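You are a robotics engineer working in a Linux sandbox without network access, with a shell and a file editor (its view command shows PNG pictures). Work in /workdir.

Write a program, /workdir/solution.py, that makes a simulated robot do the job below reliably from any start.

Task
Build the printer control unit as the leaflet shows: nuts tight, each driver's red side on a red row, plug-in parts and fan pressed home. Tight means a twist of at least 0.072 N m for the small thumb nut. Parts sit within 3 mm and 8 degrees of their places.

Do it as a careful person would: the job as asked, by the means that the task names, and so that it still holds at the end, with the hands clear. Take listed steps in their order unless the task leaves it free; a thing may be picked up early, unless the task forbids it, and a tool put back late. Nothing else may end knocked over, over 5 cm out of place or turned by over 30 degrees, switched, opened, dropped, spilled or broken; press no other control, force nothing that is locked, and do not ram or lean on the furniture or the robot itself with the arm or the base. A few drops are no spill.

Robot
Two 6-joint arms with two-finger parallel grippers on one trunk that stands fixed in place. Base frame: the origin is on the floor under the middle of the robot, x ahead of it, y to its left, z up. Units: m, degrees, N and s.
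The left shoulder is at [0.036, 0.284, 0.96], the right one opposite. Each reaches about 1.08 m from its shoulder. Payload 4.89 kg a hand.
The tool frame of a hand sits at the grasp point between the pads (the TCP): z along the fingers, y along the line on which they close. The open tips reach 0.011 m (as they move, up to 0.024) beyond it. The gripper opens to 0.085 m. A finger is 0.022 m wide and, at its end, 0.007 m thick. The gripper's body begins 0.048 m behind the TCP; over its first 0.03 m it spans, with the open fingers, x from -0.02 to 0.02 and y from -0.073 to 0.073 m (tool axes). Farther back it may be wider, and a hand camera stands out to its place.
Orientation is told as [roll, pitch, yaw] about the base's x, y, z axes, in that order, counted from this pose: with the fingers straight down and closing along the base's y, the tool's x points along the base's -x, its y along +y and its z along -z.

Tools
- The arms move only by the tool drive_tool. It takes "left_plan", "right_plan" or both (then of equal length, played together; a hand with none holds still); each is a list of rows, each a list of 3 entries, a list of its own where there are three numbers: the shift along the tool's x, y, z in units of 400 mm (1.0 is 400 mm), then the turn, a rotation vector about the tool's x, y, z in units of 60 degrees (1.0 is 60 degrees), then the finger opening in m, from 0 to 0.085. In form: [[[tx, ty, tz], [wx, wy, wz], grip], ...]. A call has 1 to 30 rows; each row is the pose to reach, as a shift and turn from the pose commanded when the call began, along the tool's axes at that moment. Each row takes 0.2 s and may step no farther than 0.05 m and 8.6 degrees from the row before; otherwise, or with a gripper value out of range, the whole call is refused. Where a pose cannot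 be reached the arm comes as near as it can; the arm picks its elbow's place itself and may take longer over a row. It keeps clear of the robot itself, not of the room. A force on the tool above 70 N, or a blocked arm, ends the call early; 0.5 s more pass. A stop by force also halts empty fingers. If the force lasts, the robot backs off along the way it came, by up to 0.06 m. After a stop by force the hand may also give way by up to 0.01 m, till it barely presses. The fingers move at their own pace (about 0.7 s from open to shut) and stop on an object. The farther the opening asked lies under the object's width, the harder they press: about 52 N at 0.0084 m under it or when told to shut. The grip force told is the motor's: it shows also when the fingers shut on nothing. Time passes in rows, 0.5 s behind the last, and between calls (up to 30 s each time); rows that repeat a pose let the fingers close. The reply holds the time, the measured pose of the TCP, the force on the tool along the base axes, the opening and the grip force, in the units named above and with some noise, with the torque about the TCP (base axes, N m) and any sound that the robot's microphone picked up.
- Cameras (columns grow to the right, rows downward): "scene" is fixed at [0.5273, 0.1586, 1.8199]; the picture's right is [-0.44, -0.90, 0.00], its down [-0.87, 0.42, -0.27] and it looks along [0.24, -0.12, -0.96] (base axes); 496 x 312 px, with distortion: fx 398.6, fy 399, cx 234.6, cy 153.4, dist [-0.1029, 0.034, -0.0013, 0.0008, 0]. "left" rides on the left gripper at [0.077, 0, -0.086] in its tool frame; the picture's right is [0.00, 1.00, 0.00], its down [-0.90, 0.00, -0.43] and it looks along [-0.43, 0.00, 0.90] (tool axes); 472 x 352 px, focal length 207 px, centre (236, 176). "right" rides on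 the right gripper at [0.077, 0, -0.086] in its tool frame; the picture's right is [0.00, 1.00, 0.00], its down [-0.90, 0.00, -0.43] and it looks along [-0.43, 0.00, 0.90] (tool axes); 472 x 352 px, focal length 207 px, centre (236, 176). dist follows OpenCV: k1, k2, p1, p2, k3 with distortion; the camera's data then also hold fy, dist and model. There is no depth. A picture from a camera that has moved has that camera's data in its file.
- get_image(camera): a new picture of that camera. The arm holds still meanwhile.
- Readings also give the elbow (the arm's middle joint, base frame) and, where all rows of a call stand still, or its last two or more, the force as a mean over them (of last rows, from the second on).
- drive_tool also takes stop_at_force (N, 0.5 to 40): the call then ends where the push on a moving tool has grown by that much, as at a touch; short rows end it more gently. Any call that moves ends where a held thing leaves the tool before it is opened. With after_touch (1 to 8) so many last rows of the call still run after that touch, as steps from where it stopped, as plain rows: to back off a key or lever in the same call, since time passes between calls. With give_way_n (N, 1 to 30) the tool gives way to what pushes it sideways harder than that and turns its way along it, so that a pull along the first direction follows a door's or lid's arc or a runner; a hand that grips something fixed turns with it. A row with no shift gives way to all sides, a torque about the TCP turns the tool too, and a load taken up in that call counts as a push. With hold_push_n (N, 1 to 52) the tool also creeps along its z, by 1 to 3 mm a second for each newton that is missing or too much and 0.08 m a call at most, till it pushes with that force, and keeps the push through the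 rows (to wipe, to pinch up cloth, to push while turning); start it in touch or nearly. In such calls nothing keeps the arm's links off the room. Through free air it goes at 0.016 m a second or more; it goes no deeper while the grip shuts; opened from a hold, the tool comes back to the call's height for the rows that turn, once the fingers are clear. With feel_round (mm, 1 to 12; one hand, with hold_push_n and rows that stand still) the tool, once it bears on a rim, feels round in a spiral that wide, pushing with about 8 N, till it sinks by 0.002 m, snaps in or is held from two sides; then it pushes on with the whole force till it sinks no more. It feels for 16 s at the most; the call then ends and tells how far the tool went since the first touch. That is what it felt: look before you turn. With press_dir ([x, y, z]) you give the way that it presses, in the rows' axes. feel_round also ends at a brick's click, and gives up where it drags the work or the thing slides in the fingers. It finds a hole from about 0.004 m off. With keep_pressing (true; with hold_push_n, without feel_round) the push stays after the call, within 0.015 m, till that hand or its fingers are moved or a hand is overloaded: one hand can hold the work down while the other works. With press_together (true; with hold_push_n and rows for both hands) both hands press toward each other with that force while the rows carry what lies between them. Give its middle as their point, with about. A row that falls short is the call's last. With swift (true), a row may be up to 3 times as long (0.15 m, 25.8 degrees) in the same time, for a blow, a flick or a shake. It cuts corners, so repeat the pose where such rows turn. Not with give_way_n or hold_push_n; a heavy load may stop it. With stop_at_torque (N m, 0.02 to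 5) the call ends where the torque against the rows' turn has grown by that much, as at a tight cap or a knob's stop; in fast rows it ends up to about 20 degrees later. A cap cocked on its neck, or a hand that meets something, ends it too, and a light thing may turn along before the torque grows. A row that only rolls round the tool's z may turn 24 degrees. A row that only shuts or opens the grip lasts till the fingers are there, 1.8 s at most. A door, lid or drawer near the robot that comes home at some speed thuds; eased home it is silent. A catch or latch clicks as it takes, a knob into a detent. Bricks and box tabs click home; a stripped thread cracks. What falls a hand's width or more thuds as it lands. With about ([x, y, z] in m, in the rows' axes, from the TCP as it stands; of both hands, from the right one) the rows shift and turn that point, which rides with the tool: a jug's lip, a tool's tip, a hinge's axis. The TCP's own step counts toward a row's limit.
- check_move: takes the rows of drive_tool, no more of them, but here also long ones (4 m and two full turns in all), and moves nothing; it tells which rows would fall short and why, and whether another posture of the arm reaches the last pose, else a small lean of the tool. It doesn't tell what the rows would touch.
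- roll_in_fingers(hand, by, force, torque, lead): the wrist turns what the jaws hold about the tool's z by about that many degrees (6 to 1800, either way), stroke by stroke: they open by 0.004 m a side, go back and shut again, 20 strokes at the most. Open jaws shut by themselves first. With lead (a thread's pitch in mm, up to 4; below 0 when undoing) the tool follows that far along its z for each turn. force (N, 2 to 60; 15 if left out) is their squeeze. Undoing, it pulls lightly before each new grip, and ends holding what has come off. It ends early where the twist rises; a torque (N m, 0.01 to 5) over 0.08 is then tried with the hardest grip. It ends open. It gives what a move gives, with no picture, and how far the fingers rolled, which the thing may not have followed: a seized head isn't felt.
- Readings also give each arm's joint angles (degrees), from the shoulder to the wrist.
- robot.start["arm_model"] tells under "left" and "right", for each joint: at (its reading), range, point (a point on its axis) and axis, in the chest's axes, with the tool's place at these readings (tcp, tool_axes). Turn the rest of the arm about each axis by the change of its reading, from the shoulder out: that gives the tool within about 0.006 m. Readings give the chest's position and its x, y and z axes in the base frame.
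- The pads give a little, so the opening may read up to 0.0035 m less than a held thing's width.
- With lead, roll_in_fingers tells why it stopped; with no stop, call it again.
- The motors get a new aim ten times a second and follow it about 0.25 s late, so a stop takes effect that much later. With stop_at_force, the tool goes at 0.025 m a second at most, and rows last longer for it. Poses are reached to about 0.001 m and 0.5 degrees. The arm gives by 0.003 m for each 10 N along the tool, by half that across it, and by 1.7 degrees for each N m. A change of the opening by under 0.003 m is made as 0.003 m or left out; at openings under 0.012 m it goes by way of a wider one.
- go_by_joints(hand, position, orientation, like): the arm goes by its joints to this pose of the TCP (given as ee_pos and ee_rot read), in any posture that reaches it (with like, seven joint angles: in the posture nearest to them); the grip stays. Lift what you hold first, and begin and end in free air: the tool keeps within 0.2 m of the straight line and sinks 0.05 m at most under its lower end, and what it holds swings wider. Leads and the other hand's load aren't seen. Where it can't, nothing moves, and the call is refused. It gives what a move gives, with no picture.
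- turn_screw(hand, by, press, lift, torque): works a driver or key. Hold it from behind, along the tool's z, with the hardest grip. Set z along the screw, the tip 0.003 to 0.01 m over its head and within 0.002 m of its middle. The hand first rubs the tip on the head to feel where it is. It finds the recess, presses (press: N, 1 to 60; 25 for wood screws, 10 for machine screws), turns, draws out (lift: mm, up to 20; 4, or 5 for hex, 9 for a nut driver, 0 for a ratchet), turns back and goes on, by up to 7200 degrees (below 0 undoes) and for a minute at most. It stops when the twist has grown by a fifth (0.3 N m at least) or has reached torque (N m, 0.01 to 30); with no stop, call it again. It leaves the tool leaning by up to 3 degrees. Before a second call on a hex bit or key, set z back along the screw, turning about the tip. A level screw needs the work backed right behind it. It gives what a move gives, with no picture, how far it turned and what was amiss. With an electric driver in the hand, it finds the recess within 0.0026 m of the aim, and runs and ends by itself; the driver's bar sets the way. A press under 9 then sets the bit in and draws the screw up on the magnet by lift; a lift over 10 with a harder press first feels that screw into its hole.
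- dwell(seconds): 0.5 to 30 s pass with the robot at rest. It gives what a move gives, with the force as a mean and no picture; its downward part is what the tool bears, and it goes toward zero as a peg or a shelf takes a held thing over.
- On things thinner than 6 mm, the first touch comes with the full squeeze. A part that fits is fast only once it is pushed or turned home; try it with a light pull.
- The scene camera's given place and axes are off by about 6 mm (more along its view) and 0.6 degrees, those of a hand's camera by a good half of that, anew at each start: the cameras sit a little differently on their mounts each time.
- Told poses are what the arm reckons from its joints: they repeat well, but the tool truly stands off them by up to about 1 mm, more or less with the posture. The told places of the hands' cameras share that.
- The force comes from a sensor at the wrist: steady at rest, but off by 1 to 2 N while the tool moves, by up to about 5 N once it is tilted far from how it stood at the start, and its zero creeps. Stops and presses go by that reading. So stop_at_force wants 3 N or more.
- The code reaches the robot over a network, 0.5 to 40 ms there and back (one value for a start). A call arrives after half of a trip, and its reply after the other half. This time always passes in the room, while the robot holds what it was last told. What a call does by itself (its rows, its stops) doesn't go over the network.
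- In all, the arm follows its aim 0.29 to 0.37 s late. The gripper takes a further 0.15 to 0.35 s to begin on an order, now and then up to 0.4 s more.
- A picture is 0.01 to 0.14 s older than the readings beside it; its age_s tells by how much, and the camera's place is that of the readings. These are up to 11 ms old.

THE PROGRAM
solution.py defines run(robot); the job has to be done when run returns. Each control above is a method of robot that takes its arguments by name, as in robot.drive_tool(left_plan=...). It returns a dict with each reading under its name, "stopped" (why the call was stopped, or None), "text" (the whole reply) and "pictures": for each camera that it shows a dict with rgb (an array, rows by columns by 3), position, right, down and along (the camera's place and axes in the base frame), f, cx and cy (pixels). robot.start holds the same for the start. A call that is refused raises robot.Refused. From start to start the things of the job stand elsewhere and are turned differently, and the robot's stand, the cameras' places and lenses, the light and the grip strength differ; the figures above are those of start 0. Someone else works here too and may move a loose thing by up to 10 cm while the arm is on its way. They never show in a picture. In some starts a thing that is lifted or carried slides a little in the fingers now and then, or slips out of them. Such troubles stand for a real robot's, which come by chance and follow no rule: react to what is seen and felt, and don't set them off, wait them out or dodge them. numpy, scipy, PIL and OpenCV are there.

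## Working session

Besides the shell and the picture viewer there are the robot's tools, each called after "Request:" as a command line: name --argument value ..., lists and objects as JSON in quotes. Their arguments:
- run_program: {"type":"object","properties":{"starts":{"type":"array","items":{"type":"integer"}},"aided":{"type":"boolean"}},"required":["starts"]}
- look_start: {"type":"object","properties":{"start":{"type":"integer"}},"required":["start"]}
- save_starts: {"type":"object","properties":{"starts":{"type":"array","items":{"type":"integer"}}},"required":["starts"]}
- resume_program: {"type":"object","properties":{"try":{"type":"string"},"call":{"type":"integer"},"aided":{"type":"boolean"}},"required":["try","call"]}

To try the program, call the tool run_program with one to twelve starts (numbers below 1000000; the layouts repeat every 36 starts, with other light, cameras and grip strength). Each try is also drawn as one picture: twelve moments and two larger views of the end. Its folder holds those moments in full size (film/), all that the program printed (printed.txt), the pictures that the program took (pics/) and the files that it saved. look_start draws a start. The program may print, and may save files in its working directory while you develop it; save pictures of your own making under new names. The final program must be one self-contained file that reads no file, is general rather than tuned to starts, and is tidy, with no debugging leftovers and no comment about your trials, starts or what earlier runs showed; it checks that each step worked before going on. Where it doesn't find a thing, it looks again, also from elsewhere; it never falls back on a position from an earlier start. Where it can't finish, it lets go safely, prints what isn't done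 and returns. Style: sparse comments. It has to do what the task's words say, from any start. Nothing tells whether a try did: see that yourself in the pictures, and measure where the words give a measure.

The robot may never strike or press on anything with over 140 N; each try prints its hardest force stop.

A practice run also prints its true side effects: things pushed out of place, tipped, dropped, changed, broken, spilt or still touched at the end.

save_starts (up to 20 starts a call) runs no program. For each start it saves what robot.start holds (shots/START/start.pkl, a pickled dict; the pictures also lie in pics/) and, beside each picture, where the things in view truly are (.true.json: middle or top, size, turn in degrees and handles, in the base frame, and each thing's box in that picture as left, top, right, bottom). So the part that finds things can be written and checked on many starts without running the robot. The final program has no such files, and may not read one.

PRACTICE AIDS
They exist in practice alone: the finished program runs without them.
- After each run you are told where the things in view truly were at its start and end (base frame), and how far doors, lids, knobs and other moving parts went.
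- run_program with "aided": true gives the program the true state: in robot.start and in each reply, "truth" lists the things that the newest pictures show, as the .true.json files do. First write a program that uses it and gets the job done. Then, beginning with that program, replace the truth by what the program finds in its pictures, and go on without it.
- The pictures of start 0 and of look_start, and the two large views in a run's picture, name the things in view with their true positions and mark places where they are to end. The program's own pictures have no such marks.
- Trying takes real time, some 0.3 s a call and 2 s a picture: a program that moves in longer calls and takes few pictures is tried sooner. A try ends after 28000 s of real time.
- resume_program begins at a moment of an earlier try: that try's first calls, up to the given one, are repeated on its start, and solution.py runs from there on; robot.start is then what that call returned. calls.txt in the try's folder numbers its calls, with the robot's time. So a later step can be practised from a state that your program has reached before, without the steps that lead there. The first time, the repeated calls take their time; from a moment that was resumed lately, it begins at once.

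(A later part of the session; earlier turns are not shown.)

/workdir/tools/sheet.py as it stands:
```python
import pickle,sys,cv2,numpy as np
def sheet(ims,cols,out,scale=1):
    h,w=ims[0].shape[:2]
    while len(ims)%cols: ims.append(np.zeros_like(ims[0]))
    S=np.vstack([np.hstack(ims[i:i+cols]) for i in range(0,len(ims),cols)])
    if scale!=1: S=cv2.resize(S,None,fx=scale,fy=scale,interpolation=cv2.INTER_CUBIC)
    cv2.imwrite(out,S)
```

```bash
cd /workdir && cat dev/p3_models.py dev/p4_vision.py
```

```text
# ---------------------------------------------------------------- the things of the job (mm)

BOTH = (-1, 1)
STUDS = [(79 * i, 19 * j) for i in BOTH for j in BOTH]
DECK, BLOCK_TOP, STUD_TOP, STANDOFF_TOP, PCB_TOP, SOCKET_TOP = 36, 44, 56, 12, 1.6, 9.7
SOCKETS = {
    'driver': [(x, 14.5) for x in (-39, -13, 13, 39)], 'red fuse': [(-50, -15)], 'blue fuse': [(-27, -15)],
    'plug': [(27, -17), (51, -17)], 'relay': [(0, -17)]}


def mark(colour, x, y, sx, sy, z, trust=1.0, sides=4):
    return box(colour, x, y, sx, sy, z - 0.1, z + 0.02, trust=trust, sides=sides)


def supply_solids():
    yield box('case', 0, 0, 215, 115, 0, 31, trust=0.15)
    yield box('deck', 0, 0, 207.5, 109, 31, DECK, trust=0.3)
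    yield mark('gold', -60, -45, 40.4, 12.4, DECK)
    for j in BOTH:
        yield box('orange', 0, 44 * j, 40.2, 12, DECK, BLOCK_TOP)
        yield mark('hole', 0, 44 * j, 30.3, 3.2, BLOCK_TOP, 0.3)
    for x, y in STUDS:
        yield rod('steel', x, y, 3.6, DECK, STUD_TOP)


def board_solids():
    top = SOCKET_TOP
    yield box('pcb', 0, 0, 180, 56, 0, PCB_TOP, trust=0.5)
    yield mark('yellow', 0, -26.85, 140.8, 2.5, PCB_TOP)
    for x, y in STUDS:
        yield mark('gold', x, y, 11.5, 11.5, PCB_TOP, sides=28)
    for x, y in SOCKETS['driver']:
        yield box('red', x - 6.35, y, 4.7, 22.5, PCB_TOP, top)
        yield box('black', x + 2.35, y, 12.6, 22.5, PCB_TOP, top - 0.05, trust=0.5)
    for colour in ('red', 'blue'):
        x, y = SOCKETS[colour + ' fuse'][0]
        yield box(colour, x, y, 9.3, 20.9, PCB_TOP, top)
        yield mark('hole', x, y, 1.55, 14.6, top)
    x, y = SOCKETS['relay'][0]
    yield box('yellow', x, y, 17.5, 15, PCB_TOP, top)
    for i in BOTH:
        yield mark('hole', x + 4 * i, y, 1.5, 6.6, top)
    for x, y in SOCKETS['plug']:
        yield box('green', x, y, 11.3, 15.5, PCB_TOP, top)
        yield mark('hole', x, y, 6.5, 11.1, top)


def driver_solids():
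    yield box('blue', 0, 0, 9.4, 14.2, 4.6, 16)
    yield box('pale', 0, 0, 10.2, 20.3, 2.5, 4.5, trust=0.3)
    for i, colour in zip(BOTH, ('red', 'black')):
        yield box(colour, 6.35 * i, 0, 2.55, 20.5, 0, 4.6)
        yield box('pins', 6.35 * i, 0, 0.64, 18.4, -6, 0, trust=0)


def fuse_solids(colour):
    yield box(colour, 0, 0, 3.9, 18.3, 0, 10.2, 0.2)
    yield box(colour, 0, 0, 5.2, 19.2, 10.2, 12.5, 0.2)
    for j in BOTH:
        yield box('steel', 0, 4.65 * j, 0.7, 5.3, -6.3, 0, trust=0.5)


def relay_solids():
    yield box('yellow', 0, 0, 16.2, 14.8, 2, 20.2, 0.3)
    yield box('black', 0, 0, 16.1, 14.6, 0, 2)
    for i in BOTH:
        yield box('steel', 4 * i, 0, 0.8, 6, -7, 0, trust=0.2)


def plug_solids():
    yield box('green', 0, 0, 12.1, 15.9, 0, 13.9, 0.2)
    yield box('green', 0, 0, 5.8, 10.8, -7.1, 0)
    for j in BOTH:
        yield box('black', 6.05, 3.8 * j, 0.1, 3.9, 2.9, 7.8)


def fan_solids():
    yield box('orange', 0, 0, 44, 93.8, 35.9, 40.1)
    yield box('black', 0, 0, 40, 40, 40.1, 50, trust=0.5)
    for j in BOTH:
        yield box('orange', 0, 44.15 * j, 44, 5.5, 0, 35.9)
        yield box('orange', 0, 44 * j, 30, 2.7, -6.9, 0)


def caddy_solids():
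    yield box('case', 0, 0, 186, 88, 0, 5, trust=0)
    for x in (-66, -22, 22, 66):
        yield box('case', x, 26, 21.5, 26.5, 5, 12, trust=0)
        yield from (mark('hole', x + 6.35 * i, 26, 2.6, 19.5, 12) for i in BOTH)
    for x, sx, sy in ((-80, 13, 26), (-40, 13, 26), (0, 20.5, 20), (40, 15.5, 21), (80, 15.5, 21)):
        yield box('case', x, -26, sx, sy, 5, 12, trust=0)
    yield from (mark('hole', x, -26, 2.6, 15.5, 12) for x in (-80, -40))
    yield from (mark('hole', x, -26, 2.6, 7.5, 12) for x in (-4, 4))
    yield from (mark('hole', x, -26, 8, 12, 12) for x in (40, 80))


SHAPES = {kind: Shape(solids) for kind, solids in {
    'supply': supply_solids(), 'board': board_solids(), 'caddy': caddy_solids(), 'fan': fan_solids(),
    'driver': driver_solids(), 'relay': relay_solids(), 'plug': plug_solids(),
    'red fuse': fuse_solids('red'), 'blue fuse': fuse_solids('blue'),
    'standoff': [rod('white', 0, 0, 13.1, 0, 12)] + [mark('hole', 0, 0, 4.3, 4.3, z, sides=28) for z in (0.08, 12)],
    'nut': [rod('brass', 0, 0, 15.6, 4, 12), rod('brass', 0, 0, 10, 0, 4)]
    + [mark('hole', 0, 0, 4.5, 4.5, z, sides=28) for z in (0.08, 12)]}.items()}

SUSPECTS = {  # the loose things that a patch of colour may belong to
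    'orange': ('fan',), 'blue': ('driver', 'blue fuse'), 'green': ('plug',), 'red': ('red fuse', 'driver'),
    'warm': ('relay', 'nut', 'driver'), 'bright': ('standoff',)}
RESTS = {  # the directions in a thing that can point up when it lies still
    'supply': [Z], 'board': [Z], 'fan': [X, Y, Z, -Z], 'relay': [X, Y, -Z], 'plug': [X, -X, Y, -Y, -Z],
    'driver': [unit(side - Z / 4) for side in (X, -X, Y, -Y)] + [unit(side + Z / 6) for side in (X, -X)] + [Z, -Z],
    'red fuse': [unit(X + Z / 20), Z], 'blue fuse': [unit(X + Z / 20), Z], 'standoff': [Z, X], 'nut': [Z, -Z, X]}
ROUND = ('standoff', 'nut')

CAMERA = frame([0.077, 0, -0.0863], axes(unit(np.array([-0.903, 0, -0.43])), unit(np.array([-0.43, 0, 0.903]))))


def fingertip(opening):
    """How far the fingertips lie beyond the TCP, in mm."""
    return np.sqrt(57.15 ** 2 - (opening / 2 - 6) ** 2) - 32.85


@functools.lru_cache(maxsize=200)
def gripper(opening):
    """The hand in its tool frame: rubber, plate and backing of each finger, the links, the body, the camera."""
    g, tip, solids = opening / 2, fingertip(opening) - 0.4, []
    reach = np.linspace(g + 30, 63 + g / 4, 3)
    for j in BOTH:
        solids += [box('black', 0, j * (g + 0.65), 22, 1.3, tip - 37.5, tip),
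                   box('steel', 0, j * (g + 3.9), 22, 5.2, tip - 37.5, tip),
                   box('black', 0, j * (g + 9.65), 15, 6.3, tip - 37.5, tip - 6.8, trust=0.4),
                   box('black', 0, j * (g + 9), 28, 20, tip - 48, tip - 37.5, trust=0)]
        inner = np.linspace(g - 1, min(g, 14) + 5, 3)
        solids += [box('black', 0, j * (a + b) / 2, 39, b - a, tip - 62 - 19 * k, tip - 42 - 19 * k, trust=0)
                   for k, (a, b) in enumerate(zip(inner, reach))]
    return Shape(solids + [box('black', 0, 0, 44, 72, -80, -48, trust=0), box('black', 0, 0, 44, 130, -100, -75, trust=0),
                           rod('black', 0, 0, 84, -290, -80, trust=0), box('black', 66, 0, 56, 32, -125, -91, trust=0)])


# ---------------------------------------------------------------- seeing

OPPONENT = np.array([[0.3, 0.59, 0.11], [0.7, -0.7, 0], [0.4, 0.4, -0.8]], np.float32)
HUES = {  # middle and half width in degrees, least saturation
    'red': (357, 14, 0.13), 'blue': (220, 24, 0.19), 'green': (143, 32, 0.11), 'warm': (47, 15, 0.13), 'orange': (23, 10, 0.15)}


def edge_channels():
    """For each pair of inner and outer colour, the mix of channels that steps down across their edge."""
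    value = np.array([look for look, _, _ in COLOURS.values()], np.float32) @ OPPONENT.T
    step = value[:, None] - value[None]
    coloured = np.linalg.norm(step[..., 1:], axis=-1) > 30
    coloured[TINT['hole']] = coloured[:, TINT['hole']] = False
    channel = unit(step * np.where(coloured[..., None], (0.15, 1, 1), (1, 0, 0)))
    unsigned = ~coloured & (np.abs(step[..., 0]) < 50)
    channel[unsigned] = (1, 0, 0)
    return channel, unsigned


CHANNEL, UNSIGNED = edge_channels()


def ramp(value, low, high):
    return np.clip((value - low) / (high - low), 0, 1)


def neutral(rgb):
    """The picture with its commonest tint made grey."""
    some = rgb[::4, ::4].reshape(-1, 3)
    some = some[(some.min(1) > 45) & (some.max(1) < 245)]
    cast, ratio = np.zeros(3), np.log(some / some.mean(1, keepdims=True))
    for width in (0.25, 0.12, 0.06, 0.04):
        grey = np.linalg.norm(ratio - cast, axis=1) < width
        cast = np.median(ratio[grey], 0) if grey.sum() > 50 else cast
    return rgb * np.exp(-cast).astype(np.float32)


class View:
    """A picture from a hand's camera."""

    def __init__(self, picture, arm):
        self.rgb = neutral(picture['rgb'].astype(np.float32))
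        self.image = self.rgb @ OPPONENT.T
        self.f, self.centre = picture['f'], np.array([picture['cx'], picture['cy']]) - 0.5
        self.size = np.array(self.rgb.shape[1::-1])
        told = Rotation.from_matrix(np.stack([picture[k] for k in ('right', 'down', 'along')], 1)).as_matrix()
        self.arm, self.tool = arm, frame(arm.pose[:3, 3], told @ CAMERA[:3, :3].T)
        self.gripper = gripper(round(max(arm.width, 0), 1))

    @property
    def pose(self):
        return self.tool @ self.arm.mount

    def pixels(self, points):
        """Picture coordinates of points in the camera's frame."""
        return self.centre + self.f * points[..., :2] / np.maximum(points[..., 2:], 1e-3)

    def project(self, points):
        return self.pixels(apply(inv(self.pose), points))

    def rays(self, uv):
        return unit(np.concatenate([(uv - self.centre) / self.f, np.ones_like(uv[..., :1], float)], -1))

    def on_plane(self, uv, z):
        pose = self.pose
        ray = self.rays(np.asarray(uv, float)) @ pose[:3, :3].T
        return pose[:3, 3] + ray * (np.expand_dims(z, -1) - pose[2, 3]) / np.minimum(ray[..., 2:], -1e-3)

    def within(self, uv, margin=2):
        return ((uv >= margin) & (uv <= self.size - 1 - margin)).all(-1)

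    @staticmethod
    def sample(image, uv):
        uv = uv.astype(np.float32)
        return cv2.remap(image, uv[..., 0], uv[..., 1], cv2.INTER_LINEAR)

    def covered(self, things):
        """Mask of the pixels that these shapes, posed in the base frame, fill."""
        uv = np.mgrid[1:self.size[1]:3, 1:self.size[0]:3][::-1].transpose(1, 2, 0)
        depth = first_hit([(shape, inv(self.pose) @ T) for shape, T in things], self.rays(uv.reshape(-1, 2)))[0]
        mask = np.isfinite(depth).reshape(uv.shape[:2]).repeat(3, 0).repeat(3, 1)
        return np.pad(mask, (0, 2), 'edge')[:self.size[1], :self.size[0]].astype(np.uint8)

    def free(self):
        """Mask of the pixels that the hand leaves free."""
        return (1 - self.covered([(self.gripper, self.tool)])).astype(np.float32)

    def signs(self):
        """For each of SIGNS, how much each pixel shows it, from 0 to 1."""
        hue, saturation, value = cv2.split(cv2.cvtColor(cv2.GaussianBlur(self.rgb, (0, 0), 0.6), cv2.COLOR_RGB2HSV))
        strength = saturation * value / (value / 4 + 90)
        vivid, maps = ramp(strength, 0.2, 0.4), []
        for middle, half, least in HUES.values():
            tinted = strength * ramp(np.abs((hue - middle + 180) % 360 - 180), half + 4, half - 3)
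            nearby = cv2.dilate(tinted, np.ones((5, 5), np.uint8))
            maps.append(ramp(tinted, least, least + 0.2) * ramp(tinted / (nearby + 1e-3), 0.35, 0.7))
        light = self.image[..., 0]
        filled = np.where(self.free > 0, light, np.median(light[self.free > 0]))
        ground = cv2.medianBlur(np.clip(filled, 0, 255).astype(np.uint8), 51).astype(np.float32)
        bright = ramp((light - ground) / (275 - ground), 0.15, 0.45) * (1 - vivid)
        dark = ramp(1 - light / (ground + 1), 0.15, 0.5)
        odd = ramp(np.abs(light - ground) / (ground + 20), 0.03, 0.25) * (1 - vivid)
        return np.array(maps + [bright, dark, odd], np.float32) * self.free

    def evidence(self):
        """The signs, one above the other, with glare counted as half of any colour."""
        glare = self.signs[SIGNS.index('bright')] * np.array([0.5] * 5 + [0, 0.4, 0], np.float32)[:, None, None]
        return np.minimum(self.signs + glare, 1).reshape(-1, self.size[0])

    def blobs(self, sign):
        """Patches that show a sign: the pixels of each."""
        mask = (self.signs[SIGNS.index(sign)] > 0.5).astype(np.uint8)
        mask = cv2.morphologyEx(mask, cv2.MORPH_CLOSE, np.ones((3, 3), np.uint8))
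        count, labels, stats, _ = cv2.connectedComponentsWithStats(mask)
        return [np.argwhere(labels == k)[:, ::-1] for k in range(1, count) if stats[k, 4] >= 12]

    def shows(self, point, radius=0.0):
        """Whether a ball lies in the free part of the picture."""
        seen = apply(inv(self.pose), point) + radius * np.array([(0, 0, 0), X, -X, Y, -Y])
        uv = self.pixels(seen)
        return bool(self.within(uv).all() and self.sample(self.free, uv[None]).min() > 0.5)


def first_hit(things, rays):
    """Depth and colour that rays from the camera meet; things are (shape, pose in the camera)."""
    depth, tint = np.full(len(rays), np.inf), np.zeros(len(rays), int)
    for shape, T in things:
        centre = apply(T, shape.centre)
        some = np.flatnonzero(centre @ centre - (rays @ centre) ** 2 < shape.radius ** 2)
        if len(some):
            d, solid = shape.cast(inv(T)[:3, 3], rays[some] @ T[:3, :3])
            nearer = d < depth[some]
            depth[some[nearer]], tint[some[nearer]] = d[nearer], shape.tint[solid[nearer]]
    return depth, tint


def skin_counts(shape, poses, view):
    """What each patch of the shape's skin counts in this view, for each pose."""
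    _, normals, sign, counts = shape.skin
    sight = np.einsum('nij,ni->nj', poses[:, :3, :3], view.pose[:3, 3] - poses[:, :3, 3]) - shape.centre
    counts, bright = counts[(sight @ DIRECTIONS.T).argmax(1)], sign == SIGNS.index('bright')
    counts[:, bright] *= ramp(poses[:, 2, :3] @ normals[bright].T, 0.1, 0.5)
    return counts


def agreement(shape, poses, views):
    """For each pose, the area in mm2 whose colour agrees less the area where it doesn't, and their sum."""
    points, _, sign, _ = shape.skin
    score, area = np.zeros((2, len(poses)))
    for view in views:
        T = (inv(view.pose) @ poses).astype(np.float32)
        seen = T[:, :3, :3] @ points.T + T[:, :3, 3:]
        scale = np.float32(view.f) / np.maximum(seen[:, 2], np.float32(1e-3))
        u, v = (seen[:, k] * scale + np.float32(view.centre[k]) for k in (0, 1))
        counts = skin_counts(shape, poses, view) * cv2.remap(view.free, u, v, cv2.INTER_NEAREST)
        rows = np.clip(v, 0, view.size[1] - 1) + sign * view.size[1]
        shown = cv2.remap(view.evidence, u, rows.astype(np.float32), cv2.INTER_LINEAR)
        score, area = score + (counts * (2 * shown - 1)).sum(1), area + counts.sum(1)
    return score, area


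def climb(shape, T, views, spreads, rounds=5, count=48):
    """Random search round a pose for the best agreement; spreads are in mm and degrees."""
    spreads, random = np.array(spreads) * np.repeat((MM, DEG), 3), np.random.default_rng(1)
    for scale in 0.65 ** np.arange(rounds):
        steps = random.normal(size=(count, 6)) * spreads * scale
        steps[0] = 0
        poses = np.tile(T, (count, 1, 1))
        poses[:, :3, :3] = Rotation.from_rotvec(steps[:, 3:]).as_matrix() @ T[:3, :3]
        poses[:, :3, 3] = apply(T, shape.centre) + steps[:, :3] - poses[:, :3, :3] @ shape.centre
        score, area = agreement(shape, poses, views)
        T = poses[score.argmax()]
    return T, score.max(), score.max() / max(area[score.argmax()], 1)


def find_edges(view, shape, T, others, reach):
    """Looks for the shape's outline within reach pixels of where the pose T (in the camera) puts it."""
    points, out, solid, weight = shape.outline(inv(T)[:3, 3], (1.6 if shape.radius < 0.04 else 3) / view.f)
    seen = apply(T, points)
    uv = view.pixels(seen)
    normal = unit(view.pixels(apply(T, points + out * 1e-4)) - uv)
    keep = view.within(uv, reach + 2) & (seen[:, 2] > 0.02)
    points, solid, weight, seen, uv, normal = (a[keep] for a in (points, solid, weight, seen, uv, normal))
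    things, distance, inner = [(shape, T)] + others, np.linalg.norm(seen, axis=1), shape.tint[solid]
    depth_in, tint_in = first_hit(things, view.rays(uv - normal * 0.7))
    depth_out, outer = first_hit(things, view.rays(uv + normal * 1.0))
    keep = (tint_in == inner) & (outer != inner) & (depth_out > distance - 3 * MM) & (depth_in > distance - 6 * MM)
    if shape is not view.gripper:
        for side in BOTH:
            keep &= np.isinf(first_hit([(view.gripper, inv(view.arm.mount))], view.rays(uv + normal * side))[0])
    points, weight, uv, normal, inner, outer = (a[keep] for a in (points, weight, uv, normal, inner, outer))
    if not len(points):
        return points, uv, normal, weight, weight
    offsets = np.arange(-reach - 2, reach + 2.1, 0.5)
    profile = view.sample(view.image, uv[:, None] + normal[:, None] * offsets[:, None])
    profile = (profile * CHANNEL[inner, outer][:, None]).sum(-1).astype(np.float32)
    slope = cv2.filter2D(profile, -1, np.array([[0.1, 0.25, 0.2, 0, -0.2, -0.25, -0.1]], np.float32))
    slope = np.where(UNSIGNED[inner, outer][:, None], np.abs(slope), slope)
    left, mid, right = slope[:, 2:-4], slope[:, 3:-3], slope[:, 4:-2]
    score = np.where((mid >= left) & (mid > right), mid, 0) * np.exp(-(offsets[3:-3] / reach) ** 2)
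    best, row = score.argmax(1), np.arange(len(points))
    left, mid, right = left[row, best], mid[row, best], right[row, best]
    offset = offsets[3:-3][best] + 0.25 * (right - left) / np.maximum(2 * mid - left - right, 1e-6)
    strength = np.where(score[row, best] > 0, mid, 0)
    offset = np.where(strength > 0, offset, 0)
    return points, uv + normal * offset[:, None], normal, weight, strength ** 2 / (strength ** 2 + 6 ** 2)


class Fit:
    """Least squares on outlines.

    Each term is (view, shape, pose in that camera as a function of x, other things in the base frame).
    x has a zero-mean prior with the given spreads. quality is the share of the outline that was found.
    """

    def __init__(self, terms, spreads, reaches):
        def errors(x):
            return np.concatenate([((view.pixels(apply(pose(x), f[0])) - f[1]) * f[2]).sum(1)
                                   for (view, _, pose, _), f in zip(terms, found)])

        x = np.zeros(len(spreads))
        for reach in reaches:
            found = [find_edges(view, shape, pose(x), [(s, inv(view.pose) @ T) for s, T in others], reach)
                     for view, shape, pose, others in terms]
            weight, clear = (np.concatenate([f[k] for f in found]) for k in (3, 4))
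            error, step = errors(x), np.zeros(len(x))
            J = np.stack([(errors(x + change * 1e-3) - error) / 1e-3 for change in np.diag(spreads)], 1)
            for scale in reach * np.array([1, 0.6, 0.4, 0.3, 0.25]):
                w = weight * clear / (1 + ((error + J @ step) / scale) ** 2) ** 2
                step = -np.linalg.solve(J.T @ (J * w[:, None]) + np.eye(len(x)), J.T @ (w * error) + x / spreads)
            x = x + step * spreads
        self.x, self.support = x, (weight * clear * np.exp(-errors(x) ** 2 / 0.8)).sum()
        self.quality = self.support / max(weight.sum(), 10)


def refine(shape, T, views, spreads, others=(), pivot=None, reaches=(4, 2.5, 2)):
    """Fits a pose to the outline. spreads, in mm and degrees, count along and about the pivot's axes."""
    pivot = frame(apply(T, shape.centre)) if pivot is None else pivot
    rest = inv(pivot) @ T

    def moved(start):
        return lambda x: start @ frame(x[:3], rot(x[3:])) @ rest

    fit = Fit([(view, shape, moved(inv(view.pose) @ pivot), others) for view in views],
              np.array(spreads) * np.repeat((MM, DEG), 3), reaches)
    fit.pose = moved(pivot)(fit.x)
    return fit
```

```bash
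cd /workdir && cat dev/p5_arm.py dev/p6_scene.py
```

```text
# ---------------------------------------------------------------- arms

UPPER_ARM, FOREARM, SIDESTEP, WRIST, HAND = 0.425, 0.392, 0.134, 0.1, 0.242
SHOULDER = np.array([0.06, 0.42, 0.96])
JOINT_LOW = np.array([-165, -90, 13, -60, 14, -171])
JOINT_HIGH = np.array([165, 108, 160, 268, 165, 171])
MIRROR = {'left': np.ones(3), 'right': np.array([1.0, -1.0, 1.0])}


class Setback(Exception):
    """A step did not go as planned and has to be taken up anew."""


def joints(hand, T):
    """Joint angles for a tool pose, or None if it is not comfortably within reach."""
    x, z, p = (T[:3, k] * MIRROR[hand] for k in (0, 2, 3))
    w = p - HAND * z - SHOULDER
    pan = -np.arcsin(min(SIDESTEP / np.hypot(w[0], w[1]), 1)) - np.arctan2(w[1], w[0])
    ahead, side = np.array([np.cos(pan), -np.sin(pan), 0]), np.array([np.sin(pan), np.cos(pan), 0])
    n = unit(np.cross(z, side))
    w = w - WRIST * n
    bend = ((w @ ahead) ** 2 + w[2] ** 2 - UPPER_ARM ** 2 - FOREARM ** 2) / (2 * UPPER_ARM * FOREARM)
    elbow = np.arccos(np.clip(bend, -1, 1))
    lift = np.arctan2(w @ ahead, w[2]) - np.arctan2(FOREARM * np.sin(elbow), UPPER_ARM + FOREARM * bend)
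    q = np.array([pan, lift, elbow, lift + elbow - np.arctan2(-n[2], n @ ahead), np.arccos(-z @ side),
                  np.arctan2(np.cross(n, x) @ z, -n @ x)]) / DEG
    return q if (q > JOINT_LOW).all() and (q < JOINT_HIGH).all() else None


def tool_pose(hand, q):
    pan, lift, elbow, pitch, swing, roll = q * DEG
    ahead, side = np.array([np.cos(pan), -np.sin(pan), 0]), np.array([np.sin(pan), np.cos(pan), 0])
    n = ahead * np.cos(lift + elbow - pitch) - Z * np.sin(lift + elbow - pitch)
    z = np.cross(side, n) * np.sin(swing) - side * np.cos(swing)
    x = np.cross(z, n) * np.sin(roll) - n * np.cos(roll)
    p = SHOULDER - side * SIDESTEP + n * WRIST + z * HAND
    for length, angle in ((UPPER_ARM, lift), (FOREARM, lift + elbow)):
        p = p + length * (ahead * np.sin(angle) + Z * np.cos(angle))
    x, z, p = (v * MIRROR[hand] for v in (x, z, p))
    return frame(p, axes(np.cross(z, x), z))


def straight(A, B, step=40, turn=7.5):
    """Poses from just after A to B, at most step mm and turn degrees apart."""
    distance, angle = gap(A, B)
    count = max(int(np.ceil(max(distance / step, angle / turn))), 1)
    change = np.concatenate([B[:3, 3] - A[:3, 3], rotvec(B @ inv(A))])
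    return [nudged(A, change * k / count) for k in range(1, count + 1)]


class Arm:
    """One arm with its gripper and camera. Openings are in mm."""

    def __init__(self, robot, hand, readings):
        self.robot, self.hand, self.readings = robot, hand, readings
        self.opening = min(self.width, 85)
        self.mount = CAMERA
        self.held, self.hold = None, None

    @property
    def pose(self):
        turn = Rotation.from_euler('xyz', self.readings[self.hand + '_ee_rot'], degrees=True)
        return frame(self.readings[self.hand + '_ee_pos'], turn.as_matrix() @ DOWN)

    @property
    def width(self):
        return self.readings[self.hand + '_grip_width'] / MM

    @property
    def force(self):
        return np.array(self.readings[self.hand + '_ft_force'])

    def reaches(self, *poses):
        return all(joints(self.hand, T) is not None for T in poses)

    def call(self, control, **arguments):
        try:
            reply = getattr(self.robot, control)(**arguments)
        except self.robot.Refused as refusal:
            raise Setback(f'{control} was refused: {refusal}')
        self.readings.update(reply)
        return reply

    def follow(self, path, opening=None, **options):
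        """Drives through the poses; returns why the arm stopped early, if it did."""
        self.opening = self.opening if opening is None else float(np.clip(opening, 0, 85))
        while path:
            back, rows = inv(self.pose), []
            for T in path[:30]:
                turn = rotvec(back @ T) / DEG
                if rows and np.linalg.norm(turn) > 160:
                    break
                rows.append([((back @ T)[:3, 3] / 0.4).tolist(), (turn / 60).tolist(), self.opening * MM])
            path = path[len(rows):]
            stopped = self.call('drive_tool', **{self.hand + '_plan': rows}, **options)['stopped']
            if stopped:
                return stopped
        return None

    def line(self, T, opening=None, step=40, rest=0, **options):
        return self.follow(straight(self.pose, T, step) + [T] * rest, opening, **options)

    def settle(self, T, within=0.25):
        for _ in range(3):
            distance, angle = gap(self.pose, T)
            if distance < within and angle < within:
                break
            self.line(T)

    def grip(self, opening):
        self.follow([self.pose], opening)

    def look(self):
        return View(self.robot.get_image(camera=self.hand)['pictures'][self.hand], self)


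# ---------------------------------------------------------------- what lies where

MOUNT_SPREADS = np.repeat((3 * MM, 0.35 * DEG), 3)


class Thing:
    def __init__(self, kind, pose, shape=None):
        self.kind, self.pose, self.shape = kind, pose, shape or SHAPES[kind]
        self.placed, self.failures = False, 0

    @property
    def centre(self):
        return apply(self.pose, self.shape.centre)

    @property
    def solid(self):
        return self.shape, self.pose

    def distance(self, points):
        return self.shape.distance(apply(inv(self.pose), points))


@functools.lru_cache
def resting_turns(kind):
    step = 3 if SHAPES[kind].radius > 0.08 else 10
    turns = []
    for up in RESTS[kind]:
        lying = Rotation.align_vectors([Z], [up])[0].as_matrix()
        yaws = [0] if kind in ROUND and abs(up[2]) == 1 else range(0, 360, step)
        turns += [rot(Z * yaw * DEG) @ lying for yaw in yaws]
    return np.array(turns)


def guesses(kind, turns, view, sign, blob, floor):
    """Poses of a thing on the floor given, one for each turn, that put its patch of that sign on the blob."""
    shape = SHAPES[kind]
    poses = np.tile(np.eye(4), (len(turns), 1, 1))
    poses[:, :3, :3] = turns
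    poses[:, :3, 3] = view.on_plane(blob.mean(0), floor) - turns @ shape.centre
    poses[:, 2, 3] = floor - (turns[:, 2] @ shape.corners.T).min(1)
    for _ in range(2):
        counts = skin_counts(shape, poses, view) * (shape.skin[2] == SIGNS.index(sign))
        middle = counts @ shape.skin[0] / np.maximum(counts.sum(1, keepdims=True), 1e-6)
        middle = np.einsum('nij,nj->ni', turns, middle) + poses[:, :3, 3]
        poses[:, :3, 3] += view.on_plane(np.tile(blob.mean(0), (len(turns), 1)), middle[:, 2]) - middle
    return poses


def best_of(shape, poses, views, count):
    """The poses that agree best, leaving out near copies of a better one."""
    chosen = []
    for T in poses[np.argsort(-agreement(shape, poses, views)[0])[:25 * count]]:
        if len(chosen) < count and all(gap(T, other)[0] > 15 or gap(T, other)[1] > 25 for other in chosen):
            chosen.append(T)
    return chosen


def nearest_views(views, point, count):
    seeing = [view for view in views if view.shows(point, 8 * MM)]
    return sorted(seeing, key=lambda view: np.linalg.norm(view.pose[:3, 3] - point))[:count]


class Scene:
    """The table, the line where the leaflets stand, and the things in front of them."""

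    def __init__(self):
        self.things, self.table, self.back = [], None, None

    def all(self, *kinds):
        return [thing for thing in self.things if thing.kind in kinds]

    def one(self, kind):
        return next(iter(self.all(kind)), None)

    def others(self, thing):
        return [other.solid for other in self.things if other is not thing]

    def find_large(self, kind, sign, views, floors):
        shape, turns, found = SHAPES[kind], resting_turns(kind), []
        for view in views:
            for blob in sorted(view.blobs(sign), key=len)[-8:]:
                where = view.on_plane(blob.mean(0), np.mean(floors))
                if len(blob) > 30 and where[0] < (self.back or 1.2) and abs(where[1]) < 0.7:
                    poses = np.concatenate([guesses(kind, turns, view, sign, blob, floor) for floor in floors])
                    found += best_of(shape, poses, [view], len(floors))
        if not found:
            return None
        lift = 1 if len(floors) == 1 else 6
        results = [climb(shape, T, nearest_views(views, apply(T, shape.centre), 5), (4, 4, lift, 0, 0, 2))
                   for T in best_of(shape, np.array(found), views, 5)]
        T, _, share = max(results, key=lambda result: result[1])
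        if share < 0.25:
            return None
        self.things = [thing for thing in self.things if thing.kind != kind] + [Thing(kind, T)]
        return self.things[-1]

    def plan_view(self, views, image, height, scale):
        """The mean of image(view) over the views, laid flat at a height; also the x and y of rows and columns."""
        xs, ys = np.arange(0.55, 1.25, scale), np.arange(-0.6, 0.7, scale)
        points = np.stack([*np.meshgrid(xs, ys, indexing='ij'), np.full((len(xs), len(ys)), height)], -1)
        total, weight = np.zeros((2, len(xs), len(ys)), np.float32)
        for view in views:
            uv = view.project(points)
            free = cv2.erode(view.free * (1 - view.covered(self.others(None))), np.ones((7, 7), np.uint8))
            say = view.sample(free, uv) / np.linalg.norm(points - view.pose[:3, 3], axis=-1) ** 4
            total, weight = total + say * view.sample(image(view), uv), weight + say
        return (total / np.maximum(weight, 1e-6)).astype(np.float32), xs, ys

    def find_back(self, views):
        """The white feet of the leaflets make one long bright step across the table."""
        def steps(view):
            return np.clip(-cv2.Sobel(np.log(view.image[..., 0] + 20), -1, 0, 1, ksize=5) / -40, -1, 1)

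        plan, xs, _ = self.plan_view(views, steps, self.table, 2 * MM)
        behind = xs > apply(self.one('supply').pose, SHAPES['supply'].corners)[:, 0].max() - 0.01
        self.back = xs[(plan.mean(1) * behind).argmax()]

    def find_caddy(self, views):
        """The caddy is as grey as the table, but its slots and the sides of its blocks are dark."""
        def grooves(view):
            light = np.log(cv2.GaussianBlur(view.image[..., 0], (0, 0), 0.7) + 20)
            grey = 1 - cv2.dilate(view.signs[:6].max(0), np.ones((9, 9), np.uint8))
            return np.minimum(cv2.morphologyEx(light, cv2.MORPH_BLACKHAT, np.ones((9, 9), np.uint8)), 0.6) * grey

        shape, scale, half = SHAPES['caddy'], 2.5 * MM, 42
        plan, xs, ys = self.plan_view(views, grooves, self.table + 10 * MM, scale)
        plan[xs > self.back - 0.01] = 0
        grid = np.stack([*np.mgrid[-half:half + 1, -half:half + 1] * scale, np.full((2 * half + 1,) * 2, 10 * MM)], -1)
        blocks = (shape.distance(grid) < 0).astype(np.float32)
        plate = (shape.distance(grid - Z * 8 * MM) < 0).astype(np.float32)
        pattern, found = blocks - plate * blocks.sum() / plate.sum(), []
        for yaw in range(0, 360, 3):
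            turned = cv2.warpAffine(pattern, cv2.getRotationMatrix2D((half, half), yaw, 1), pattern.shape)
            _, score, _, (column, row) = cv2.minMaxLoc(cv2.filter2D(plan, -1, turned, borderType=cv2.BORDER_CONSTANT))
            found.append((score, frame([xs[row], ys[column], self.table], rot(Z * yaw * DEG))))
        fits = [refine(shape, T, nearest_views(views, T[:3, 3], 3), (4, 4, 0.5, 0.1, 0.1, 3), self.others(None), reaches=(5, 4, 3, 2))
                for _, T in sorted(found, key=lambda entry: -entry[0])[:6]]
        best = max(fits, key=lambda fit: fit.support)
        if best.quality > 0.25:
            self.things.append(Thing('caddy', best.pose))

    def floors(self, point):
        """The heights of the surfaces that a small thing near this point may lie on."""
        floors = [self.table]
        for kind, levels in (('caddy', (5, 12)), ('supply', (DECK,)), ('board', (PCB_TOP, SOCKET_TOP))):
            for thing in self.all(kind):
                if (np.abs(apply(inv(thing.pose), point)[:2]) < thing.shape.half[0, :2] + 0.03).all():
                    floors += [thing.pose[2, 3] + level * MM for level in levels]
        return floors

    def hidden(self, view, point, thing=None):
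        to = apply(inv(view.pose), point)
        depth = first_hit([(shape, inv(view.pose) @ T) for shape, T in self.others(thing)], unit(to)[None])[0]
        return depth[0] < np.linalg.norm(to) - 10 * MM

    def witnesses(self, views, point, thing=None, count=3):
        return nearest_views([view for view in views if not self.hidden(view, point, thing)], point, count)

    def identify(self, sign, view, blob, views):
        """The thing that best explains a blob, or an unknown obstacle, or None."""
        results = []
        for floor in self.floors(view.on_plane(blob.mean(0), self.table)):
            point = view.on_plane(blob.mean(0), floor + 8 * MM)
            seeing = [view] + [other for other in self.witnesses(views, point) if other is not view][:2]
            for kind in SUSPECTS[sign]:
                for T in best_of(SHAPES[kind], guesses(kind, resting_turns(kind), view, sign, blob, floor), seeing, 2):
                    T, score, share = climb(SHAPES[kind], T, seeing, (1.5, 1.5, 0.5, 0, 0, 5), 3, 24)
                    results.append((score / len(seeing), share, Thing(kind, T)))
        _, share, thing = max(results, key=lambda result: result[0])
        pixels = view.rays(blob[::1 + len(blob) // 400].astype(float)) @ view.pose[:3, :3].T
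        along = pixels * np.linalg.norm(thing.centre - view.pose[:3, 3])
        near = thing.distance(view.pose[:3, 3] + along[:, None] * np.linspace(0.85, 1.15, 25)[:, None]).min(1)
        thing.debug = (round(float(share), 2), round(float((near < 1.2 * MM).mean()), 2), len(blob))
        if share > 0.15 and (near < 1.2 * MM).mean() > 0.75:
            return thing
        spread = view.on_plane(blob, self.table + 10 * MM)
        (x, y), sides, yaw = cv2.minAreaRect((spread[:, :2] / MM).astype(np.float32))
        if sign != 'bright' and min(sides) > 14:
            shape = Shape([box('table', 0, 0, *sides, 0, 28, trust=0)])
            t = Thing('other', frame([x * MM, y * MM, self.table], rot(Z * yaw * DEG)), shape)
            t.debug = thing.debug
            return t
        return None

    def take_in(self, views):
        """Adds what these views show that is not known yet."""
        blobs = [(sign, view, blob) for view in views for sign in SUSPECTS for blob in view.blobs(sign)]
        blobs = [(sign, view, blob, view.on_plane(blob.mean(0), self.table + 6 * MM)) for sign, view, blob in blobs]
        blobs.sort(key=lambda b: (list(SUSPECTS).index(b[0]), not b[1].shows(b[3], 12 * MM), -len(b[2])))
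        for sign, view, blob, where in blobs:
            distance = np.linalg.norm(view.pose[:3, 3] - where)
            area = len(blob) * (distance / view.f / MM) ** 2
            if where[0] > self.back - 4 * MM or distance > 0.45 or area < 30 or not view.shows(where):
                continue
            if not self.explains(view, sign, blob) and self.on_table(view, sign, blob, views):
                thing = self.identify(sign, view, blob, views)
                if thing:
                    self.things.append(thing)

    def on_table(self, view, sign, blob, views):
        """Whether other views show the blob's colour at the same place, unlike things on the floor."""
        points = view.on_plane(np.tile(blob[len(blob) // 2], (12, 1)), self.table + np.linspace(0, 0.06, 12))
        others = [other for other in self.witnesses(views, points[1], count=4) if other is not view]
        votes = [other.sample(cv2.dilate(other.signs[SIGNS.index(sign)], np.ones((7, 7), np.uint8)), other.project(points)[None])[0]
                 for other in others]
        return not others or np.mean(votes, 0).max() > 0.3

    def explains(self, view, sign, blob):
        """Whether a blob belongs to a known thing."""
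        rays = view.rays(blob[::1 + len(blob) // 12].astype(float)) @ view.pose[:3, :3].T
        eye = view.pose[:3, 3]
        depths = (self.table + np.arange(0, 0.1, 0.003)[:, None] - eye[2]) / np.minimum(rays[:, 2], -0.05)
        points = eye + rays * depths[..., None]
        for thing in self.things:
            if np.linalg.norm(points - thing.centre, axis=-1).min() > thing.shape.radius + 4 * MM:
                continue
            near = thing.distance(points).min(0) < 3 * MM
            if near.mean() > 0.5 and (thing.kind != 'caddy' or sign == 'bright' and len(blob) < 0):
                return True
        return False


def find_mount(view):
    """How a camera sits on its hand, from where it sees the fingers."""
    def fit(start, reaches):
        result = Fit([(view, view.gripper, lambda x: inv(nudged(start, x)), [])], MOUNT_SPREADS, reaches)
        return result.support, nudged(start, result.x)

    starts = [shifted(CAMERA, CAMERA[:3, :3] @ offset * MM) for offset in itertools.product((-6, -3, 0, 3, 6), (-4, 0, 4), (-4, 0, 4))]
    return fit(max((fit(start, (4, 3)) for start in starts), key=lambda result: result[0])[1], (3, 2))[1]


def calibrate(views, things):
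    """Refines the cameras' mounts together with the poses of large, level things that several views show."""
    arms = list(dict.fromkeys(view.arm for view in views))

    def mount(arm, x):
        return nudged(arm.mount, x[6 * arms.index(arm):])

    def pose(thing, x):
        k = 6 * len(arms) + 4 * things.index(thing)
        return nudged(thing.pose, np.concatenate([x[k:k + 3], Z * x[k + 3]]))

    terms = [(view, view.gripper, lambda x, arm=arm: inv(mount(arm, x)), [])
             for arm in arms for view in [view for view in views if view.arm is arm][:3]]
    terms += [(view, thing.shape, lambda x, v=view, t=thing: inv(v.tool @ mount(v.arm, x)) @ pose(t, x),
               [other.solid for other in things if other is not thing])
              for thing in things for view in views if np.linalg.norm(view.pose[:3, 3] - thing.centre) < 0.36]
    x = Fit(terms, np.concatenate([MOUNT_SPREADS] * len(arms) + [[3 * MM] * 3 + [DEG]] * len(things)), (4, 3, 2, 2)).x
    for thing in things:
        thing.pose = pose(thing, x)
    for arm in arms:
        arm.mount = mount(arm, x)
```

```bash
cd /workdir && cat tools/lib.py tools/truth.py /tmp/t6.py /tmp/e5.py; ls runs shots | head -80
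```

```text
import sys,pickle,glob,time
sys.path.insert(0,'/workdir/tools')
from sheet import sheet
for _f in sorted(glob.glob('/workdir/dev/p[1-8]_*.py')): exec(compile(open(_f).read(),_f,'exec'),globals())
np.set_printoptions(precision=4,suppress=True,linewidth=200)
def load(path):
    L=pickle.load(open(path,'rb')); rd={}; rd.update(L[0]['state']); arms={h:Arm(None,h,rd) for h in HANDS}; views=[]; truth=[]
    for p in L:
        rd.update(p['state']); v=View(p,arms[p['hand']]); v.meta=p; views.append(v)
        tr=p.get('truth') or []
        for t in tr['things'] if isinstance(tr,dict) else tr:
            if not any(u['name']==t['name'] and u['centre']==t['centre'] for u in truth): truth.append(t)
    return arms,views,truth
def overlay(view,things,c=None,half=60,s=4,gain=1.3,found=True,flip=True):
    """things: (shape, pose in base)"""
    things=[(sh,inv(view.pose)@T) for sh,T in things]
    if c is None: c=view.pixels(apply(things[0][1],things[0][0].centre))
    hx,hy=(half,half) if np.isscalar(half) else half
    o=np.round(c).astype(int)-(hx,hy); o=np.clip(o,-300,450)
    a=cv2.copyMakeBorder(np.clip(view.rgb,0,255),500,500,500,500,0)[o[1]+500:o[1]+500+2*hy,o[0]+500:o[0]+500+2*hx,::-1]
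    a=(255*(a/255.)**(1/gain)).astype(np.uint8)
    a=np.ascontiguousarray(cv2.resize(a,None,fx=s,fy=s,interpolation=cv2.INTER_CUBIC))
    for i,(sh,T) in enumerate(things):
        P,uv,n,w,cl=find_edges(view,sh,T,things[:i]+things[i+1:],2)
        if not len(P): continue
        for q,r,k in zip(view.pixels(apply(T,P)),uv,cl):
            cv2.circle(a,tuple(np.round(((q-o+0.5)*s-0.5)*16).astype(int)),14,(255,0,255),-1,cv2.LINE_AA,4)
            if found and k>0.3: cv2.circle(a,tuple(np.round(((r-o+0.5)*s-0.5)*16).astype(int)),10,(255,255,0),-1,cv2.LINE_AA,4)
    return np.ascontiguousarray(a[::-1,::-1]) if flip else a
def signmap(v):
    col=np.array([(0,0,255),(255,80,0),(0,255,0),(0,255,255),(0,120,255),(255,255,255),(90,0,90)],np.float32)
    a=np.einsum('khw,kc->hwc',v.signs[:7],col)+(1-v.free)[...,None]*60
    return np.ascontiguousarray(np.clip(a,0,255).astype(np.uint8)[::-1,::-1])
def raw(v): return np.ascontiguousarray(np.clip(v.rgb,0,255).astype(np.uint8)[::-1,::-1,::-1])
import json,glob
def truth(s):
    out=[]
    for f in sorted(glob.glob(f'/workdir/shots/{s}/pics/*.true.json')):
        for t in json.load(open(f))['things']:
            if not any(u['name']==t['name'] and u['centre']==t['centre'] for u in out): out.append(t)
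    return out
exec(open('/workdir/tools/lib.py').read())
NAMES={'power supply':'supply','printer mainboard':'board','nylon standoff':'standoff','small thumb nut':'nut','stepper driver':'driver','red fuse':'red fuse','blue fuse':'blue fuse','yellow relay':'relay','green terminal plug':'plug','orange fan bridge':'fan','grey parts caddy':'caddy'}
for s in map(int,sys.argv[1:]):
    arms,views,truth=load(glob.glob(f'/workdir/runs/00[89]_start{s}/log.pkl')[0]); t=[time.time()]
    for a in arms.values(): a.mount=find_mount([v for v in views if v.arm is a][1])
    t.append(time.time()); m0={h:a.mount for h,a in arms.items()}
    sc=Scene(); sup=sc.find_large('supply','warm',views,np.arange(0.69,0.78,0.02)); t.append(time.time())
    f=refine(sup.shape,sup.pose,nearest_views(views,sup.centre,5),(3,3,5,0.05,0.05,1)); sup.pose=f.pose; sc.table=f.pose[2,3]
    sc.find_back(views); t.append(time.time())
    b=sc.find_large('board','blue',views,[sc.table+0.012]); t.append(time.time())
    calibrate(views,[sup,b]); sc.table=sup.pose[2,3]; t.append(time.time())
    sc.find_caddy(views); t.append(time.time())
    sc.take_in(views); t.append(time.time())
    print(s,'t',np.diff(t).round(1),'table %.4f back %.3f'%(sc.table,sc.back),'board z %.4f'%b.pose[2,3],[(((a.mount-CAMERA)[:3,3]*1000).round(1).tolist(),(rotvec(a.mount@inv(CAMERA))/DEG).round(2).tolist()) for a in arms.values()])
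    print('  ',{k:len(sc.all(k)) for k in list(SHAPES)+['other'] if len(sc.all(k))!={'nut':4,'standoff':4,'driver':4,'plug':2}.get(k,1)})
    for u in truth:
        k=NAMES.get(u['name'])
        if not k: continue
        d=[np.linalg.norm(th.centre-u['centre'])*1000 for th in sc.all(k)]
        if not d or min(d)>4: print('   miss',k,u['centre'],np.round(min(d+[999])))
    for th in sc.things:
        if th.kind!='other' and (th.kind not in('fan','plug','relay','caddy') and len(sc.all(th.kind))>{'nut':4,'standoff':4,'driver':4}.get(th.kind,1) or len(sc.all(th.kind))>{'plug':2}.get(th.kind,1)) and th.centre[1]<0.55 and not any(NAMES.get(u['name'])==th.kind and np.linalg.norm(th.centre-u['centre'])<0.004 for u in truth): print('   extra',th.kind,th.centre.round(3),getattr(th,'debug',''))
    print('   other',[(th.centre[:2].round(2).tolist(),th.debug) for th in sc.all('other') if th.centre[1]<0.4][:5])
import pickle
class View:
    def __init__(s,p,arm): s.d=dict(p); s.d['hand']=arm.hand; s.d['state']={k:v for k,v in arm.readings.items() if k not in('pictures','text','truth','arm_model')}
def run(robot):
    readings=dict(robot.start); arms={h:Arm(robot,h,readings) for h in HANDS}; log=[]
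    truth={}
    for h,k in (('left',1),('right',-1)):
        a=arms[h]
        for x,y,z,pitch,w in [(0.73,0.09,0.90,0,85),(0.73,0.29,0.90,0,85),(0.73,0.49,0.90,0,85),(0.87,0.49,0.90,-10,85),(0.87,0.29,0.90,-10,85),(0.87,0.09,0.90,-10,85)]:
            T=downward([x,k*y,z],0,pitch); assert a.reaches(T)
            st=a.line(T,w,rest=1)
            if st: print(st)
            r=robot.get_image(camera=h); v=View(r['pictures'][h],a); v.d['truth']=r.get('truth'); log.append(v.d)
        a.line(downward([0.6,k*0.42,0.95]))
    pickle.dump(log,open('log.pkl','wb'))
runs:
003_start14
004_start0
005_start0
006_start0
007_start0
008_start0
008_start1
008_start10
008_start11
008_start2
008_start3
008_start4
008_start5
008_start6
008_start7
008_start8
008_start9

shots:
0
1
10
11
12
13
14
15
16
17
18
19
2
20
21
22
23
24
25
26
27
28
29
3
30
31
32
33
34
35
4
5
6
7
8
9
```

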